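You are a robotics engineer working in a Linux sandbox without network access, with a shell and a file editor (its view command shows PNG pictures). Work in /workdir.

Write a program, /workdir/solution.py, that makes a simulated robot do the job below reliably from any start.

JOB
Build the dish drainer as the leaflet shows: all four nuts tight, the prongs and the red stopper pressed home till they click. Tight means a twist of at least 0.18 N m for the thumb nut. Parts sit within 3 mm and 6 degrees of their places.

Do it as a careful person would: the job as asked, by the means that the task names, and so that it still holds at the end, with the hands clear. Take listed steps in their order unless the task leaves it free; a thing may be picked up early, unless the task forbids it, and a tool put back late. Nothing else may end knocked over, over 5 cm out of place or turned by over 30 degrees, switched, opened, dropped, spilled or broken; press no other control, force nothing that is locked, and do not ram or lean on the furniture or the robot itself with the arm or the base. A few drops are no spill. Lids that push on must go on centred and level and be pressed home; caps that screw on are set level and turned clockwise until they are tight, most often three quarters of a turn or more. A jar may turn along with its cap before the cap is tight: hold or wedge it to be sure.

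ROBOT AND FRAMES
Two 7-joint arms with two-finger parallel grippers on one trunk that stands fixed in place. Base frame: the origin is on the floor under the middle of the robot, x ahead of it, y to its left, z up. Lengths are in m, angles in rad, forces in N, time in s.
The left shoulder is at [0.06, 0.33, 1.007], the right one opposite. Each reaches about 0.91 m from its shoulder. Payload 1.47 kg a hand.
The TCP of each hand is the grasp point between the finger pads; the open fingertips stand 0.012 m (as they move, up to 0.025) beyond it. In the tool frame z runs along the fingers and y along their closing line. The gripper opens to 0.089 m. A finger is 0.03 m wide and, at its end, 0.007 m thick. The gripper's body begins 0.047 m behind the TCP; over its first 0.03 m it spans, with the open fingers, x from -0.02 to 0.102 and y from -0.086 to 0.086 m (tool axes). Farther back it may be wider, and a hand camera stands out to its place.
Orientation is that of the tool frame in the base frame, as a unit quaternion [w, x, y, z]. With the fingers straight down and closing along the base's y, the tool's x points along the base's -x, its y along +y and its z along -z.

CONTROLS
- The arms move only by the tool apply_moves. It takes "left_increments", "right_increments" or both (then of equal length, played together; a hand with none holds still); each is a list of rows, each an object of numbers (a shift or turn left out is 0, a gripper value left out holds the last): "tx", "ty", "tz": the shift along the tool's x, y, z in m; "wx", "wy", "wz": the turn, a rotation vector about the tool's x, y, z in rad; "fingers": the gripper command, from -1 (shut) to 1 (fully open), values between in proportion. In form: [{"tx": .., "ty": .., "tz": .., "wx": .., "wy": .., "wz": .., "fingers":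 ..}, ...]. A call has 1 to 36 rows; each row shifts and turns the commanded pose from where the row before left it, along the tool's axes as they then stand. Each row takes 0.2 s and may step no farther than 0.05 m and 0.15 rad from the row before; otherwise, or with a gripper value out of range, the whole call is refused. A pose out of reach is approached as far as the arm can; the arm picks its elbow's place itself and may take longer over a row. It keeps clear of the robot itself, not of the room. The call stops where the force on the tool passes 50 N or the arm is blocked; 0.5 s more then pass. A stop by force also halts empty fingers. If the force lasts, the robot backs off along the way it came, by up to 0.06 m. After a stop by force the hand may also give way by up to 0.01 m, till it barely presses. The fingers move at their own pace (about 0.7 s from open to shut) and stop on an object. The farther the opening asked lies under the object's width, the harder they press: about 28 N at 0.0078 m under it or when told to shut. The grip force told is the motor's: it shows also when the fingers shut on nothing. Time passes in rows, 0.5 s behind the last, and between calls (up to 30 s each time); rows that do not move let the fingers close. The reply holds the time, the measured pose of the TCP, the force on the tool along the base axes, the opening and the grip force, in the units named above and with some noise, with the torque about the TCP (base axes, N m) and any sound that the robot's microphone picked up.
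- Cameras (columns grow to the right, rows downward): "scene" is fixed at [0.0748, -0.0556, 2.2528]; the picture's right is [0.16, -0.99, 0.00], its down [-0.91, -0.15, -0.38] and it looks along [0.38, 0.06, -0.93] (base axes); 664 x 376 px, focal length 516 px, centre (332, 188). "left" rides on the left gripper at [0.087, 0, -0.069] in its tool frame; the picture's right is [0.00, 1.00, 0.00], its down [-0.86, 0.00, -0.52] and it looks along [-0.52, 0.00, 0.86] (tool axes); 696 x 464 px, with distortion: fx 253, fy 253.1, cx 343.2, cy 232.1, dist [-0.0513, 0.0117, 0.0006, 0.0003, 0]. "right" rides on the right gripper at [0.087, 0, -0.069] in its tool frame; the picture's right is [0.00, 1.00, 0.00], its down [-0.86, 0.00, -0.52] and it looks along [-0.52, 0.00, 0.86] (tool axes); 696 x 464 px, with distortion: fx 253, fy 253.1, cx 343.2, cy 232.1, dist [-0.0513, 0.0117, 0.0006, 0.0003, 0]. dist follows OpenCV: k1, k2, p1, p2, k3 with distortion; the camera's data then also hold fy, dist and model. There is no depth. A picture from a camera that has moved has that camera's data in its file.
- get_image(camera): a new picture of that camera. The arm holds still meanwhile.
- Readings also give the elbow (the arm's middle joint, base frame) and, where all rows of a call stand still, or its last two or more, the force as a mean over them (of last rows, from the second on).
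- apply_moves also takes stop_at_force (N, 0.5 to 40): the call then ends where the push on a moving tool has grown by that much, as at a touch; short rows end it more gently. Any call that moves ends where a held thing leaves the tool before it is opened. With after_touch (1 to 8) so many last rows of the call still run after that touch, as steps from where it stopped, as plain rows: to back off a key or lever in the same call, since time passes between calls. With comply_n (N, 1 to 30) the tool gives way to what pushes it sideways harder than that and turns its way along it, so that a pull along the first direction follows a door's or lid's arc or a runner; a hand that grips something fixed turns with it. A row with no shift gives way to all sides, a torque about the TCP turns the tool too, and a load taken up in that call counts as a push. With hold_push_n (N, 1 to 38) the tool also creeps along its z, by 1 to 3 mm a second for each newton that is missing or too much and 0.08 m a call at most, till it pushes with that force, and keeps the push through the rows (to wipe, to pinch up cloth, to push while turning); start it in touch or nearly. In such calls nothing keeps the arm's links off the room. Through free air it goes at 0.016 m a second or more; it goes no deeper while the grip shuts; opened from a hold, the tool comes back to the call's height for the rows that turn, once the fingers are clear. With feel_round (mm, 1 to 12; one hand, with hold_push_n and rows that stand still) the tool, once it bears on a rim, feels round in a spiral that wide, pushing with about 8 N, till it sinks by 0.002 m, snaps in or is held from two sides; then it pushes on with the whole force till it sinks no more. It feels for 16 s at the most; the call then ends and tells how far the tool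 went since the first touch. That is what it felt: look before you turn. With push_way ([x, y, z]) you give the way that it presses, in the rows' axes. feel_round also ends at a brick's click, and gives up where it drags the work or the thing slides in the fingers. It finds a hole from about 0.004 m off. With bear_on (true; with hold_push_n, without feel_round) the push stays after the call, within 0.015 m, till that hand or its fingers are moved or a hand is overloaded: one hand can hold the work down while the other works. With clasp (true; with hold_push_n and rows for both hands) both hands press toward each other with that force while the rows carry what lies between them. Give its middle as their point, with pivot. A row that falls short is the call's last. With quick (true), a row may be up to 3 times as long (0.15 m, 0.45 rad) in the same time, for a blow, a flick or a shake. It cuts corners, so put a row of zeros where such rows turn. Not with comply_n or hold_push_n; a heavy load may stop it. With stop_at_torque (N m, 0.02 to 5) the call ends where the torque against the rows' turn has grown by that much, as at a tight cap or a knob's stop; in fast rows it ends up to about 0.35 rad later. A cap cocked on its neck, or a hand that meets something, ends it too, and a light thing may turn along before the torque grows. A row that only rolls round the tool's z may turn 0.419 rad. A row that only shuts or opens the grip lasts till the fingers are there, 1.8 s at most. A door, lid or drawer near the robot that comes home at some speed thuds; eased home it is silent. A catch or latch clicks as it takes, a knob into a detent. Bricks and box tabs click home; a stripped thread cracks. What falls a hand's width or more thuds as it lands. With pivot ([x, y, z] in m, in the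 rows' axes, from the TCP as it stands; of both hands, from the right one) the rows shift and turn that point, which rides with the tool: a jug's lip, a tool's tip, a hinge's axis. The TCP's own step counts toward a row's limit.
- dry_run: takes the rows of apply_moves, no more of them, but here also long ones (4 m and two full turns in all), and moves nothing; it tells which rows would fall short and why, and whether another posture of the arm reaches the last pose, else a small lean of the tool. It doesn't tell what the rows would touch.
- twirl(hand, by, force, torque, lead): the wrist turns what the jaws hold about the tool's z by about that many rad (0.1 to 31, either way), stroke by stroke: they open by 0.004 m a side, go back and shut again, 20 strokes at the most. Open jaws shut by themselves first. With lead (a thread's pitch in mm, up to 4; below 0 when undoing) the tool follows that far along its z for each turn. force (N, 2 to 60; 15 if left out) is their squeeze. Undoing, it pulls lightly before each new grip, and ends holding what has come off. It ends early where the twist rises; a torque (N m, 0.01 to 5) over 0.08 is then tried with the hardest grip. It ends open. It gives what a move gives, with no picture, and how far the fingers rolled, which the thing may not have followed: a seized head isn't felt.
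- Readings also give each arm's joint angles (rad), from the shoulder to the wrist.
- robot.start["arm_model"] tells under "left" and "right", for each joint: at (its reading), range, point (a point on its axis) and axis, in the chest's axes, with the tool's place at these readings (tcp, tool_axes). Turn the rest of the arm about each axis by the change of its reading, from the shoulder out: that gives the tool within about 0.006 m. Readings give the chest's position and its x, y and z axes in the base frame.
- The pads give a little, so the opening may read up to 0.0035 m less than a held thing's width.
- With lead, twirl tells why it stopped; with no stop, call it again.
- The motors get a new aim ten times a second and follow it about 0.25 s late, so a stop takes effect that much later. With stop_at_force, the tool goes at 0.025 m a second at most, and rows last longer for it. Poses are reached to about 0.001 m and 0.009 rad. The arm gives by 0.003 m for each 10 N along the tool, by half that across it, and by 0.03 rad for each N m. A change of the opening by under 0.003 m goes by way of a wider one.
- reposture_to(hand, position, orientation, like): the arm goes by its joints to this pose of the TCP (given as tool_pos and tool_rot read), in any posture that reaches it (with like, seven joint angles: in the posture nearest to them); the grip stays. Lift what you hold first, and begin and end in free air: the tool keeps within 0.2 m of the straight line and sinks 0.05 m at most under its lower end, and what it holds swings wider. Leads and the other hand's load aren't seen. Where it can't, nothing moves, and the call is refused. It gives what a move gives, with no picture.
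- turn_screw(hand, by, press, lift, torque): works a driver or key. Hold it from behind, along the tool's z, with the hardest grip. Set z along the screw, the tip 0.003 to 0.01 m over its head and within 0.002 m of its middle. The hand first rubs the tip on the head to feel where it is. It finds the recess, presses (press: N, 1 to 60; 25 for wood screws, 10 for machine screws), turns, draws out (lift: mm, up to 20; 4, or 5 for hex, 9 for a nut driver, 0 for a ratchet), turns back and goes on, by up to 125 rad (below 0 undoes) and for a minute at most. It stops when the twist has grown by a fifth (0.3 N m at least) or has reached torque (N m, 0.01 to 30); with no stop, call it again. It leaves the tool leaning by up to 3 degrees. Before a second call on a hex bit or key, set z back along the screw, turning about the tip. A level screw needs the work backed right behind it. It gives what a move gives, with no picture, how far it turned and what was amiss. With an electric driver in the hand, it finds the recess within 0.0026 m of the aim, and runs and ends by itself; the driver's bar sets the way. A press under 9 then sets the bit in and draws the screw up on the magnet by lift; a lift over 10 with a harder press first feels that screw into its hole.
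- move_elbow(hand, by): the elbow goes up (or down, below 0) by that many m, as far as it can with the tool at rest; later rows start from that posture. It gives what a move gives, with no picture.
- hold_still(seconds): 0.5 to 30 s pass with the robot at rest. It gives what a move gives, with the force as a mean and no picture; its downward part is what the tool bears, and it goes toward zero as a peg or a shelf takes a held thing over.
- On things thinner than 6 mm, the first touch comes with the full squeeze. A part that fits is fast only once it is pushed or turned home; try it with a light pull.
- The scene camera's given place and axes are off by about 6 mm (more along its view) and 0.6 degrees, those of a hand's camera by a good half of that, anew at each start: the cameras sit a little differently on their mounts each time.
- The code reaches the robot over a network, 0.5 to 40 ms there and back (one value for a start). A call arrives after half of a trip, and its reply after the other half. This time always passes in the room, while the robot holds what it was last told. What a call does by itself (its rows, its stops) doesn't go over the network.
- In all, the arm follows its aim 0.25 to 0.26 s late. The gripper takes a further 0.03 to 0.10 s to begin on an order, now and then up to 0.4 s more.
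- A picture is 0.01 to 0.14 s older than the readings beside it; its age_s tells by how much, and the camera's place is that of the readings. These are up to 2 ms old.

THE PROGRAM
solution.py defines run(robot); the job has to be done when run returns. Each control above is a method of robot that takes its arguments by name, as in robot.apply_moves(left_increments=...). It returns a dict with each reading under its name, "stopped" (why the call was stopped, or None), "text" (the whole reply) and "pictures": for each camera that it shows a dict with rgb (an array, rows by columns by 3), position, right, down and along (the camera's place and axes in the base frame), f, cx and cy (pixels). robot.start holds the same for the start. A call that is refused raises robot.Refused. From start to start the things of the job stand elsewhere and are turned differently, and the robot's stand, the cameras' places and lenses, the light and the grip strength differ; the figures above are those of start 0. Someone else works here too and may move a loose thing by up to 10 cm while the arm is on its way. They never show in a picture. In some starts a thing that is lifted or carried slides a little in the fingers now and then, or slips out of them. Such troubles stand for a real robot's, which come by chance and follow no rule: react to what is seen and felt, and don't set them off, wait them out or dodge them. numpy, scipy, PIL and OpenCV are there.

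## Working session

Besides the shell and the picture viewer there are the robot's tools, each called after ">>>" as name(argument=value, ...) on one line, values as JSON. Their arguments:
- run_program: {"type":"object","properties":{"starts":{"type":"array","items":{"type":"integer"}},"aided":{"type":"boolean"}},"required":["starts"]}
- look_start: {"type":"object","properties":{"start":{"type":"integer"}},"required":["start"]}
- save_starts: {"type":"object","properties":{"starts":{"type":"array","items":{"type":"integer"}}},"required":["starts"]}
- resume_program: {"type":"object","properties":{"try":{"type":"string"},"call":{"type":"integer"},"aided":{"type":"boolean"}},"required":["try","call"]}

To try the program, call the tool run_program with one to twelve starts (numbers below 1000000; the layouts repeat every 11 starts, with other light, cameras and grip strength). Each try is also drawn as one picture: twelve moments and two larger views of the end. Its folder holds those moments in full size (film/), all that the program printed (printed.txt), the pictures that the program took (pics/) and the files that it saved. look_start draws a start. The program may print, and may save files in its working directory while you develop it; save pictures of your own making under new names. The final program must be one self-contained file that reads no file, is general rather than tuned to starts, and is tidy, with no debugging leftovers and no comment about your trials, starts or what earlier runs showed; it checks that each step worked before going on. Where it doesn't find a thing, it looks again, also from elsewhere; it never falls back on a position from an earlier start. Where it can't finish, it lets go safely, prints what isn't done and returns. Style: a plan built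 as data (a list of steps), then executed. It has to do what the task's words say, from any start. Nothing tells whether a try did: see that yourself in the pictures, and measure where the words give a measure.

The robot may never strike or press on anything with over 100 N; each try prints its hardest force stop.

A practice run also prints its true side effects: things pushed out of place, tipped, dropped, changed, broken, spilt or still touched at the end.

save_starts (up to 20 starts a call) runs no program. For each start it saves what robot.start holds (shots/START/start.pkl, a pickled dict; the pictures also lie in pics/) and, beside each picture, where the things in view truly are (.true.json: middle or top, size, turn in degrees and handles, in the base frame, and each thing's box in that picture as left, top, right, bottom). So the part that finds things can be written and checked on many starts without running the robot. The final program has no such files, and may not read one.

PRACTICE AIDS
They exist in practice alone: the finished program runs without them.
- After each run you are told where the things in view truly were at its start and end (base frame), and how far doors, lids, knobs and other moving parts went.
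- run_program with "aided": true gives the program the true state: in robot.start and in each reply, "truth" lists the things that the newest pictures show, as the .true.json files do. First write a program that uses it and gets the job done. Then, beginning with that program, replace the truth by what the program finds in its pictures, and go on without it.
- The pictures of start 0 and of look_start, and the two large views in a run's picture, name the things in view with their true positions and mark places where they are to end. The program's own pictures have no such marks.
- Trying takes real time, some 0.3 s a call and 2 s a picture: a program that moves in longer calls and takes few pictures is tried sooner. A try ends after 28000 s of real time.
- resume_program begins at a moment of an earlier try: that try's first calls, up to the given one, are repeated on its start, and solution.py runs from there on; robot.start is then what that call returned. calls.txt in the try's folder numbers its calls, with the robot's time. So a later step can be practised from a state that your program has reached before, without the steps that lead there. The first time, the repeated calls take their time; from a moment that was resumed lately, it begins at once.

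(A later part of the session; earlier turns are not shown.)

```bash
cd /workdir; cat src/h_job.py
```

```text
# ---------------------------------------------------------------------------- the work

SURVEY = [(0.38, 0.36, 0.0, 0.35), (0.52, 0.34, 1.5, 0.45), (0.64, 0.33, 0.0, 0.5), (0.55, 0.22, -1.5, 0.2)]
FROM_ABOVE = [(-1.5, 0.1, 0.3), (-0.5, 0.55, 0.3), (0.5, 0.2, 0.3), (1.5, 0.4, 0.3)]
FROM_ASIDE = [(2.2, -0.3, 0.24), (0.75, -0.2, 0.22), (-0.75, -0.2, 0.22), (-2.2, -0.3, 0.24)]
PECKS = np.vstack([np.zeros((2, 3)), 1.5 * MM * circle(6), 3 * MM * circle(10)])
SLIDES = [pose((x * MM, 0, z * MM), (0, turn, 0)) for x in (-7, 0, 7) for z in (-7, 0, 7) for turn in (-0.14, 0, 0.14)]
SLIDE_SPREAD = np.array([5 * MM, 0.7 * MM, 5 * MM, 0.02, 0.1, 0.003])
BASE_FITS = [(np.array([0.2 * MM, 0.2 * MM, 0.3 * MM, 0, 0, 0.003]), (4, 3, 2, 2), 0.8),
             (np.array([2 * MM, 2 * MM, 2 * MM, 0.01, 0.01, 0.02]), (6, 5, 4, 3, 2, 2), 0.6),
             (2 * BASE.spread, (16, 14, 12, 10) + WIDE_REACHES, BASE.least_match)]
TOUCH_FORCE, WEDGE_TORQUE, WEDGED_LEAN, LEAN_LIMIT = 4, 0.1, 0.027, 0.045
SEATING_TORQUE, TIGHT_TORQUES = 0.1, (0.25, 0.3)
MOST_TUGS, SWING = 4, 0.022


class Builder:
    """Carries out the steps.

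    busy is the arm at work, load the thing in its hand, hold that thing's pose in the tool's frame and origin the
    pose it was taken from. doubts are places that need another look, misses those where a thing didn't show, and
    tugs counts the attempts at each slide of the base."""

    def __init__(self, robot):
        self.arms = [Arm(robot, "left"), Arm(robot, "right")]
        self.world, self.doubts, self.misses, self.tugs = World(), [], [], Counter()
        self.busy = self.load = self.hold = self.origin = None

    # ------------------------------------------------------------------------ moving

    def bulk(self, arm):
        """Points on the hand and on what it holds, in tool axes."""
        points = gripper_points(round(arm.opening, 2))
        return points if self.load is None else np.vstack([points, apply(self.hold, np.vstack(self.load.kind.pieces))])

    def rise(self, arm):
        lift = raised(arm.aim, self.bulk(arm))[2, 3] - arm.aim[2, 3]
        if lift > 3 * MM:
            arm.go(shift(z=lift) @ arm.aim if self.load else backed_off(arm.aim, lift))

    def travel(self, arm, goal, opening=None):
        """Goes up and across to above goal, round the leaflet if need be, once the other arm is out of the way."""
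        if self.busy not in (arm, None):
            self.travel(self.busy, self.busy.rest)
        self.busy = arm
        points = self.bulk(arm) if opening is None else np.vstack([self.bulk(arm), gripper_points(opening)])
        start, end, obstacles = raised(arm.aim, points), raised(goal, points), self.world.obstacles([self.load])
        for back in np.arange(0, 0.4, 0.05):
            limit = max(start[0, 3], end[0, 3]) - back
            detour = [shift(x=limit - tool[0, 3]) @ tool for tool in (start, end) if tool[0, 3] > limit]
            stops = [start, *detour, end]
            way = [tool for pair in zip(stops, stops[1:]) for tool in arm.between(*pair)]
            rooms = [self.world.room(obstacles, apply(tool, points)) for tool in way]
            if min(rooms) >= min(rooms[0], rooms[-1]):
                break
        self.rise(arm)
        for stop in stops[1:]:
            stride = min(arm.stride(arm.aim), arm.stride(stop))
            for tool in arm.between(arm.aim, stop)[::-stride][::-1]:
                arm.untwist()
                arm.go(raised(tool, points), opening)
        arm.untwist()

    def withdraw(self):
        if self.busy:
            self.travel(self.busy, self.busy.rest)
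        self.busy = None

    # ------------------------------------------------------------------------ looking

    def look_over_table(self, arm):
        views = []
        for x, y, yaw, lean in SURVEY:
            self.travel(arm, tool_pose((x, y * arm.sign, TABLE + 0.33), yaw * arm.sign, lean), FULLY_OPEN)
            views.append(arm.look())
        return views

    def look_around(self, point, sides, arm=None):
        """Pictures of a point from sides given as turn, lean and distance, or from as near as is safe."""
        arm = arm or max(self.arms, key=lambda arm: arm.sign * point[1] + 0.15 * (arm is self.busy))
        obstacles, hand, views = self.world.obstacles(), gripper_points(FULLY_OPEN), []
        for turn, lean, distance in sides:
            tool = tool_pose(point, arm.bearing(tool_pose(point, 0)) + turn * arm.sign, lean)
            tool = raised(tool @ shift(*-apply(CAMERA_IN_TOOL, (0, -0.25 * distance, distance))), hand)
            retreat = ((0.48, 0.33 * arm.sign, TABLE + 0.2) - tool[:3, 3]) / 12
            for _ in range(12):
                if arm.at_ease(tool) and self.world.room(obstacles, apply(tool, hand)) == len(MARGINS):
                    self.travel(arm, tool, FULLY_OPEN)
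                    views.append(arm.look())
                    break
                tool = shift(*retreat) @ tool
        return views

    def find_base(self, views, cameras=()):
        """Searches the views for the base, and calibrates the given cameras on it."""
        options = []
        for thing in sweep(BASE, views, WORK_AREA, TABLE, 4):
            for camera in cameras:
                camera.mount = np.eye(4)
            fit(thing, views, reaches=(8, 8, 6, 6, 4, 3, 2), cameras=cameras)
            options.append((thing, [camera.mount for camera in cameras]))
        base, mounts = max(options, key=lambda option: option[0].match, default=(None, []))
        if base is None or base.match < BASE.least_match:
            raise Trouble("the base wasn't found")
        for camera, mount in zip(cameras, mounts):
            camera.mount = mount
        self.world.base = base
        self.world.move_base(base.frame)

    def check_base(self, view):
        """Follows the base if it has shifted a little."""
        world = self.world
        hidden_by = [thing for thing in world.parts if thing.seat is not None or thing is self.load]
        best = Thing(BASE, world.base.frame)
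        for spread, reaches, enough in BASE_FITS:
            base = fit(Thing(BASE, world.base.frame), [view], spread, None, reaches, hidden_by)
            best = base if base.match > best.match + 0.05 else best
            if best.match > enough:
                level = upright((*best.position[:2], TABLE), yaw_of(best.frame))
                world.move_base(level if world.bears(level) else best.frame)
                return
        world.base.match = 0.0
        raise Trouble("the base isn't where it was")

    def check_load(self, arm, view):
        """Measures how the load sits in the fingers."""
        thing, kind, tool = self.load, self.load.kind, arm.tool
        if not arm.holds(kind):
            raise Trouble(f"the {kind.name} slipped out of the fingers")
        pads, thing.frame = tool @ shift(z=12 * MM), tool @ self.hold
        sighting = fit(Thing(kind, thing.frame), [view], kind.play, pads, (6, 4, 3, 2, 2))
        if sighting.match < 0.75 and kind.small:
            sighting.match *= stands_out(sighting, view)
        elif sighting.match < 0.75:
            guesses = [Thing(kind, pads @ slide @ inverse(pads) @ thing.frame) for slide in SLIDES]
            slid = max((fit(guess, [view], SLIDE_SPREAD, pads, WIDE_REACHES) for guess in guesses),
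                       key=lambda option: option.match)
            sighting = slid if slid.match > sighting.match + 0.2 else sighting
        moved, self.hold = norm(sighting.middle - thing.middle), inverse(tool) @ sighting.frame
        thing.frame = sighting.frame
        if sighting.match < 0.4 or kind.small and moved > 3 * MM:
            raise Trouble(f"the {kind.name} slid in the fingers")

    def lose(self, thing):
        """Forgets a thing, so that it is looked for anew."""
        self.world.parts.remove(thing)
        self.doubts.append(np.r_[thing.middle[:2], TABLE])

    def relocate(self, thing, view):
        """Makes sure that a loose thing is still where it was, unless it has proved hard to see there."""
        sighting = sighted(thing, [view])
        if sighting.match > thing.kind.least_match:
            thing.frame = sighting.frame
        elif all(norm(thing.middle - point) > 4 * MM for point in self.misses):
            self.misses.append(thing.middle)
            self.lose(thing)
            raise Trouble(f"the {thing.kind.name} isn't where it was")

    def confirm(self, things, views):
        """Makes sure that things sit in their seats; looks from more sides before it doubts that."""
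        for sides in ([], FROM_ABOVE, FROM_ASIDE):
            for view in self.look_around(things[0].middle, sides)[::-1] or views:
                self.check_base(view)
                things = [thing for thing in things if not shows_seated(thing, view)]
            if not things:
                return
        for thing in things:
            self.lose(thing)
        raise Trouble(f"a {things[0].kind.name} isn't in its place")

    # ------------------------------------------------------------------------ taking and putting

    def approach(self, carry):
        """Comes down on a thing in two stages, making sure at each that it is still there."""
        arm, thing, world = carry.arm, carry.thing, self.world
        self.travel(arm, backed_off(thing.frame @ carry.grip, 30 * MM), carry.opening)
        self.relocate(thing, arm.look())
        tool = thing.frame @ carry.grip
        over = np.vstack(thing.pieces)[:, 2].max() + 8 * MM - apply(tool, gripper_points(carry.opening))[:, 2].min()
        arm.descend(backed_off(tool, over))
        self.relocate(thing, arm.look())
        tool = thing.frame @ carry.grip
        arm.settle(backed_off(tool, over - 4 * MM), [0])
        if arm.feel(backed_off(arm.aim, tool[2, 3] - arm.tool[2, 3]), TOUCH_FORCE + 1, 4 * MM) \
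                and arm.tool[2, 3] > tool[2, 3] + 3 * MM:
            for finger in finger_blocks(carry.opening)[:2]:
                world.note_bump(apply(arm.tool, finger[:4]))
            self.lose(thing)
            raise Trouble(f"the fingers met something beside the {thing.kind.name}")

    def take(self, carry):
        arm, thing = carry.arm, carry.thing
        self.approach(carry)
        arm.grip(0.0)
        if not arm.holds(thing.kind):
            arm.grip(carry.opening)
            self.lose(thing)
            raise Trouble(f"the fingers missed the {thing.kind.name}")
        self.load, self.hold, self.origin = thing, inverse(arm.tool) @ thing.frame, thing.frame
        self.hold[1, 3] -= (self.hold @ carry.grip)[1, 3]

    def lift(self, arm):
        if not arm.pull(30 * MM):
            raise Trouble(f"the {self.load.kind.name} didn't come free")

    def let_go(self, arm):
        self.load.frame = arm.tool @ self.hold
        arm.grip(self.load.kind.width + 2 * RELEASE_GAP)
        self.load = None

    def set_down(self, arm, place):
        """Lowers the load on a place; a hoop is worked back into its holder."""
        thing = self.load
        if thing.kind is HOOP:
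            place = shift(z=-10 * MM) @ upright(apply(place, 10 * MM * UP), yaw_of(place))
        tool = place @ inverse(self.hold)
        self.travel(arm, tool)
        arm.descend(shift(z=35 * MM) @ tool)
        for offset in PECKS:
            arm.settle(shift(*offset + 25 * MM * UP) @ tool)
            arm.feel(shift(z=-40 * MM) @ arm.aim, TOUCH_FORCE, 3 * MM)
            if thing.kind is not HOOP or arm.tool[2, 3] < tool[2, 3] + 6 * MM:
                break
        self.let_go(arm)
        self.rise(arm)
        thing.examined, thing.match = False, min(thing.match, 0.7)
        if thing.kind is not HOOP and not thing.fallen:
            thing.frame = upright((*thing.position[:2], self.world.floor_at(thing.position)), yaw_of(thing.frame))

    def move_aside(self, thing, near, keep_out=(), onward=None):
        """Puts a thing on a free place, and tells whether there was a way to."""
        carry = plan_move(self.world, self.arms, thing, near, keep_out, onward)
        if carry:
            self.take(carry)
            self.lift(carry.arm)
            self.origin = carry.target
            self.set_down(carry.arm, carry.target)
        return bool(carry)

    def part_rails(self, onward):
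        """Slides a rail away from what it lies against, and tells whether there was a way to."""
        rails = [rail for rail in self.world.loose(RAIL) if not rail.fallen]
        carry = plan_drag(self.world, self.arms, rails, onward) or plan_push(self.world, self.arms, rails)
        if carry:
            arm, rail = carry.arm, carry.thing
            self.approach(carry)
            arm.grip(0.0)
            arm.feel(shift(*carry.target[:2, 3] - rail.position[:2]) @ arm.aim, TOUCH_FORCE, 3 * MM)
            arm.grip(carry.opening)
            rail.frame, rail.examined, rail.match = carry.target, False, 0.0
            self.rise(arm)
        return bool(carry)

    def make_way(self, thing, target):
        """Moves a neighbour that keeps the hands from a thing, or else the thing to where it is handier."""
        def distance(other):
            return norm(other.position - thing.position)

        def move_one(others):
            return any(self.move_aside(other, other.position, [thing.position + 0.16 * circle(12)]) for other in others)

        world = self.world
        neighbours = [other for other in sorted(world.parts, key=distance)
                      if other.seat is None and other.kind is not HOOP and 0 < distance(other) < 0.2]
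        culprits = (other for other in neighbours if not thing.fallen
                    and plan_carry(world, self.arms, thing, target, world.obstacles([thing, other])))
        return (move_one(culprits)
                or thing.kind is RAIL and not thing.fallen and self.part_rails(target)
                or thing.kind is not HOOP and self.move_aside(thing, (thing.position + (0.45, 0, 0)) / 2, onward=target)
                or move_one(neighbours))

    def gather(self, kind):
        """The loose parts of a kind, after a search if there are none and a closer look at any that is unclear."""
        world = self.world
        if not world.loose(kind):
            world.update([view for arm in self.arms for view in self.look_over_table(arm)], WORK_AREA)
        for side in (0, 0.3, -0.3):
            if not world.loose(kind):
                world.update(self.look_around(world.base.position + (0, side, 0), FROM_ABOVE + FROM_ASIDE), WORK_AREA)
        for thing in world.loose(kind):
            if not thing.examined and (thing.match < kind.sure_match or thing.fallen):
                views = self.look_around(thing.middle, FROM_ASIDE + FROM_ABOVE[:1])
                thing.examined, thing.match = True, 0.0
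                world.update(views, around(thing.middle, 0.15), [kind])
        return world.loose(kind)

    def choose(self, kind, seat):
        """Plans to bring a part to its seat: one that already lies there or on the base, or else the handiest."""
        world = self.world
        target = Thing(kind, world.base.frame @ seat)
        for _ in range(5):
            things = self.gather(kind)
            if not things:
                raise Trouble(f"no loose {kind.name} was found")
            things = [thing for thing in things if thing.overlaps(target)] \
                or [thing for thing in things if thing.overlaps(world.base)] or things
            carries = [plan_carry(world, self.arms, thing, target.frame) for thing in things if not thing.fallen]
            if any(carries):
                return min(filter(None, carries), key=lambda carry: carry.cost)
            if not any(self.make_way(thing, target.frame) for thing in things):
                break
        raise Trouble(f"no hand can bring a {kind.name} to its place")

    def rock(self, arm, target):
        """Works a rail that rests on its studs down them, and tells whether it went home.

        It is swung about its lower end till the other end finds its stud too. Pulled up, a cocked rail would jam."""
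        target = target @ spin(np.pi * (target[:3, 0] @ self.load.frame[:3, 0] < 0))
        for count in range(8):
            view = arm.look()
            for _ in range(2):
                self.check_load(arm, view)
            lie = inverse(target) @ self.load.frame
            low, high = sorted(apply(lie, RAIL.ends) + np.outer(((-1) ** count, 0), MM * UP), key=lambda end: end[2])
            if high[2] < RAIL.slack or count > 1 and low[2] > RAIL.entry - 4 * MM:
                return high[2] < RAIL.slack
            if high[2] < RAIL.entry - 5 * MM:
                arm.feel(shift(z=-8 * MM) @ target @ inverse(self.hold), 10)
            else:
                angles = np.interp(range(36), (-1, 8, 26, 35), (yaw_of(lie), SWING, -SWING, 0)) - yaw_of(lie)
                pivot = shift(*apply(target, low))
                arm.rub([pivot @ spin(angle) @ inverse(pivot) @ arm.aim for angle in angles], TOUCH_FORCE - 1)
        return False

    def insert(self, arm, seat):
        """Lines the load up over its seat by sight and lowers it by touch; tries close by if it meets the edge."""
        kind, world = self.load.kind, self.world
        mount = Thing(SOCKETS, world.base.frame)

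        def goal(height):
            return mount.frame @ shift(z=height) @ seat @ inverse(self.hold)

        def height():
            return (apply(inverse(mount.frame @ seat) @ arm.tool @ self.hold, kind.inside) - kind.inside)[:, 2].max()

        def line_up():
            view = arm.look()
            self.check_load(arm, view)
            self.check_base(view)
            mount.frame = world.base.frame
            if kind is HOOP:
                fit(mount, [view], reaches=(3, 2, 2), hidden_by=[thing for thing in world.parts if thing.kind is HOOP])

        def home():
            return arm.clicked if kind.clicks else height() < kind.slack

        self.travel(arm, goal(0))
        line_up()
        arm.descend(goal(kind.entry + 11 * MM))
        arm.sounds = ""
        for offset in PECKS:
            line_up()
            arm.settle(shift(*offset) @ goal(kind.entry + 3 * MM))
            if not arm.feel(shift(z=-height() - 14 * MM) @ arm.aim, TOUCH_FORCE):
                raise Trouble(f"the {kind.name} met nothing at its place")
            if kind.press and height() < kind.entry - 2.5 * MM and not home():
                arm.feel(shift(z=-height() - 14 * MM) @ arm.aim, kind.press, 1.5 * MM)
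            if home() and arm.holds(kind) or kind is RAIL and self.rock(arm, mount.frame @ seat):
                return
            if not arm.pull(kind.entry + 11 * MM - height()):
                break
        raise Trouble(f"the {kind.name} wouldn't go into its place")

    def free_hand(self):
        """After a trouble, puts the load back or else down, and lifts the open hand clear."""
        arm, thing = self.busy, self.load
        if thing and arm.holds(thing.kind):
            place, self.origin = self.origin, None
            if place is not None and arm.pull(20 * MM):
                self.set_down(arm, place)
                return
            arm.feel(shift(z=TABLE - (arm.tool @ self.hold)[2, 3]) @ arm.aim, TOUCH_FORCE, 5 * MM)
        if thing:
            self.let_go(arm)
            self.lose(thing)
        elif arm and arm.read("finger_force") > 5:
            arm.grip(arm.opening + 2 * RELEASE_GAP)
        if arm:
            self.rise(arm)

    def recover(self):
        """Frees the hand, and looks again wherever something was amiss."""
        world = self.world
        self.free_hand()
        if world.base and not world.base.match:
            self.find_base(self.look_around(world.base.position, FROM_ABOVE + FROM_ASIDE))
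        while self.doubts:
            point = self.doubts.pop()
            self.doubts = [other for other in self.doubts if norm(other - point) > 0.1]
            views = self.look_around(point, FROM_ABOVE + FROM_ASIDE)
            world.check_seats(views)
            world.update(views, around(point, 0.3))

    # ------------------------------------------------------------------------ the steps; each passes over what is done

    def survey(self):
        """Looks the table over with both hands, calibrates their cameras on the base and finds the parts."""
        world, views = self.world, []
        if world.parts:
            return
        self.withdraw()
        cameras = [arm.camera for arm in self.arms]
        for arm in self.arms:
            arm.unwind()
        for arm in self.arms:
            views += self.look_over_table(arm)
            balance_colours(arm.camera, views[-len(SURVEY):])
        self.find_base(views, cameras)
        leaflets = [thing for thing in sweep(LEAFLET, views, WORK_AREA, TABLE, 8) if abs(yaw_of(thing.frame)) < 1]
        if not leaflets:
            raise Trouble("the leaflet wasn't found")
        world.leaflet = fit(leaflets[0], views)
        for arm in self.arms[::-1]:
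            views += self.look_around(world.base.position, FROM_ABOVE + FROM_ASIDE, arm)
        fit(world.base, views, reaches=WIDE_REACHES, cameras=cameras)
        for kinds in ([RAIL], PARTS):
            world.parts = []
            world.update(views, WORK_AREA, kinds)
            world.map_table(views)
        for arm in self.arms:
            arm.wall = world.wall

    def slide_base(self, seats, support):
        """Slides the base by its rim to where an upright hand reaches these seats, unless it keeps sticking.

        An overhanging end is lifted a little, or it would catch on the table's edge."""
        world, opening = self.world, 22 * MM
        done = all(thing and (thing.tight or thing.kind is not NUT) for thing in map(world.seated, seats))
        if done or self.tugs[support] == MOST_TUGS:
            return
        goal = Thing(BASE, plan_slide(world, self.arms, seats, support))
        if norm(goal.position - world.base.position) < 7 * MM:
            return
        for thing in [thing for thing in world.parts if thing.seat is None]:
            gap = -max(cv2.pointPolygonTest(goal.footprint, corner.tolist(), True) for corner in thing.footprint)
            if gap < 20 * MM and not self.move_aside(thing, thing.position, [goal.footprint]) and gap < 5 * MM:
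                raise Trouble(f"a {thing.kind.name} is in the base's way")
        self.tugs[support] += 1
        lift = 0.0 if world.bears(world.base.frame, 1.0) else BASE.sag
        arm, grip = plan_rim_grip(world, self.arms, shift(z=lift / 2) @ world.base.frame, goal.frame, opening)
        self.travel(arm, world.base.frame @ grip, opening)
        self.check_base(arm.look())
        arm.descend(shift(z=20 * MM) @ world.base.frame @ grip)
        if arm.feel(world.base.frame @ grip, TOUCH_FORCE + 1, 4 * MM):
            raise Trouble("the fingers met something beside the base's rim")
        arm.grip(0.0)
        for step in filter(any, (lift * UP, (goal.position - world.base.position) * [1, 1, 0], -lift / 3 * UP)):
            arm.feel(shift(*step) @ arm.aim, 15, 5 * MM)
        world.move_base(shift(*(arm.tool[:2, 3] - (world.base.frame @ grip)[:2, 3])) @ world.base.frame)
        arm.grip(opening)
        self.rise(arm)
        for view in [arm.look()] + self.look_around(world.base.position, FROM_ABOVE[1:3], arm):
            self.check_base(view)
        if abs(world.base.position[0] - goal.position[0]) > 8 * MM:
            raise Trouble("the base didn't follow the hand")

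    def fit_part(self, kind, seat):
        """Brings a part to its seat. A hoop is left leaning back, which makes room for the fingers at the next one."""
        world = self.world
        if world.seated(seat):
            return
        carry = self.choose(kind, seat)
        turned_seat = inverse(world.base.frame) @ carry.target
        self.take(carry)
        if not (kind is RAIL and lies_over(carry.thing, carry.target) and self.rock(carry.arm, carry.target)):
            self.lift(carry.arm)
            self.insert(carry.arm, turned_seat)
        self.let_go(carry.arm)
        carry.thing.seat = seat
        if kind is HOOP:
            carry.arm.feel(shift(*-13 * MM * world.base.frame[:3, 0]) @ carry.arm.aim, TOUCH_FORCE - 1, 3 * MM)
        self.rise(carry.arm)
        self.confirm([carry.thing], [carry.arm.look()])

    def tighten(self, seat):
        """Runs a nut down stroke by stroke until it bears each of the test torques."""
        world, opening = self.world, NUT.width + 2 * RELEASE_GAP
        nut = world.seated(seat)
        if nut.tight:
            return
        arm = max(self.arms, key=lambda arm: plan_strokes(world, arm, nut)[1] + 0.6 * (arm is self.busy))
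        start, stroke = plan_strokes(world, arm, nut)
        if not stroke:
            raise Trouble("no hand has room to turn the nut")
        grip = inverse(nut.frame) @ start
        self.travel(arm, start, opening)
        self.check_base(arm.look())
        arm.descend(shift(z=28 * MM) @ nut.frame @ grip)
        arm.settle(nut.frame @ grip, np.array([22, 12, 6, 3, 0]) * MM)
        start, turned, tests = arm.aim, 0.0, None
        while tests != []:
            arm.grip(0.0)
            if not arm.holds(NUT) or turned > 20 * np.pi:
                self.lose(nut)
                raise Trouble("the nut doesn't run down its stud")
            before = arm.roll(arm.tool)
            if tests is None:
                tests = list(TIGHT_TORQUES) if arm.twist(stroke, stop_at_torque=SEATING_TORQUE) else None
            else:
                tests = tests[1:] if arm.twist(min(stroke, 2 * FLUTE), 0.04, stop_at_torque=tests[0]) else None
            angle = before - arm.roll(arm.tool)
            turned += angle
            arm.grip(opening)
            if tests != []:
                arm.twist(-angle)
                arm.go(start)
        self.rise(arm)
        self.confirm([nut], [arm.look()])
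        nut.tight = True

    def wedge(self, hoop):
        """Stands a hoop upright and turns it between loose fingers till its legs wedge in their wide holes."""
        bar, opening = HOOP.top * UP, HOOP.width + 2 * RELEASE_GAP
        arm, grip = plan_hoop_grip(self.world, self.arms, hoop, self.busy)
        self.travel(arm, hoop.frame @ grip, opening)
        self.confirm([hoop], [arm.look()])
        if tilt_of(hoop.slant) < WEDGED_LEAN:
            return
        tool = hoop.frame @ grip
        aside = shift(*apply(hoop.frame @ hoop.slant, bar)[:2] - apply(hoop.frame, bar)[:2])
        self.travel(arm, aside @ tool, opening)
        if arm.feel(aside @ tool, TOUCH_FORCE, 5 * MM) and arm.tool[2, 3] > tool[2, 3] + 3 * MM:
            arm.feel(aside @ arm.aim, TOUCH_FORCE)
            raise Trouble("the next hoop leant in the fingers' way")
        arm.follow(arm.between(arm.aim, shift(z=2 * MM) @ tool, 4 * MM), 8 * MM)
        arm.settle(tool, [0])
        centre = shift(*apply(arm.aim @ inverse(grip), bar))
        arm.follow([centre @ spin(angle) @ inverse(centre) @ arm.aim for angle in np.r_[0.04, 0.08:0.23:0.008]],
                   stop_at_torque=WEDGE_TORQUE)
        arm.grip(opening)
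        self.rise(arm)
        self.confirm([hoop], [arm.look()])

    def straighten(self, seat):
        hoop = self.world.seated(seat)
        for _ in range(3):
            if tilt_of(hoop.slant) > WEDGED_LEAN:
                self.wedge(hoop)
        if tilt_of(hoop.slant) > LEAN_LIMIT:
            raise Trouble("the hoop still leans")

    def inspect(self):
        """Makes sure that every part still sits in its place."""
        self.confirm(list(self.world.parts), [])
        if any(tilt_of(self.world.seated(seat).slant) > LEAN_LIMIT for seat in SEATS[HOOP]):
            raise Trouble("a hoop leans")


# ---------------------------------------------------------------------------- the plan

Step = namedtuple("Step", "label action arguments")
ATTEMPTS, LEAST_SUPPORT = 8, 0.45


def assembly_plan():
    steps = [Step("finding the parts", Builder.survey, ()),
             Step("bringing the base within reach", Builder.slide_base, (SEATS[RAIL] + SEATS[NUT], LEAST_SUPPORT))]
    for kind, seats in SEATS.items():
        if kind is HOOP:
            steps.append(Step("placing the base for the hoops", Builder.slide_base, (seats, BASE.stance)))
        for number, seat in enumerate(seats, 1):
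            name = f"{kind.name} {number} of {len(seats)}"
            steps.append(Step(f"fitting {name}", Builder.fit_part, (kind, seat)))
            if kind is NUT:
                steps.append(Step(f"tightening {name}", Builder.tighten, (seat,)))
    straightening = [Step(f"straightening hoop {number}", Builder.straighten, (seat,))
                     for number, seat in enumerate(SEATS[HOOP], 1)][::-1]
    return [*steps, *straightening, Step("checking the drainer", Builder.inspect, ()),
            Step("taking the hands away", Builder.withdraw, ())]


def run(robot):
    """Works through the plan; after a trouble it recovers and begins again with the first step that isn't done."""
    builder, plan, troubles = Builder(robot), assembly_plan(), Counter()
    number = 0
    while troubles[number] < ATTEMPTS:
        try:
            builder.recover()
            for number, step in enumerate(plan):
                step.action(builder, *step.arguments)
            print("The dish drainer is built.")
            return
        except (Trouble, robot.Refused) as trouble:
            print(f"Trouble in {plan[number].label}: {trouble}")
            troubles[number] += 1
    for action in (builder.free_hand, builder.free_hand, builder.withdraw):
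        with suppress(Trouble, robot.Refused):
            action()
    print("Not done: " + ", ".join(step.label for step in plan[number:]))
```

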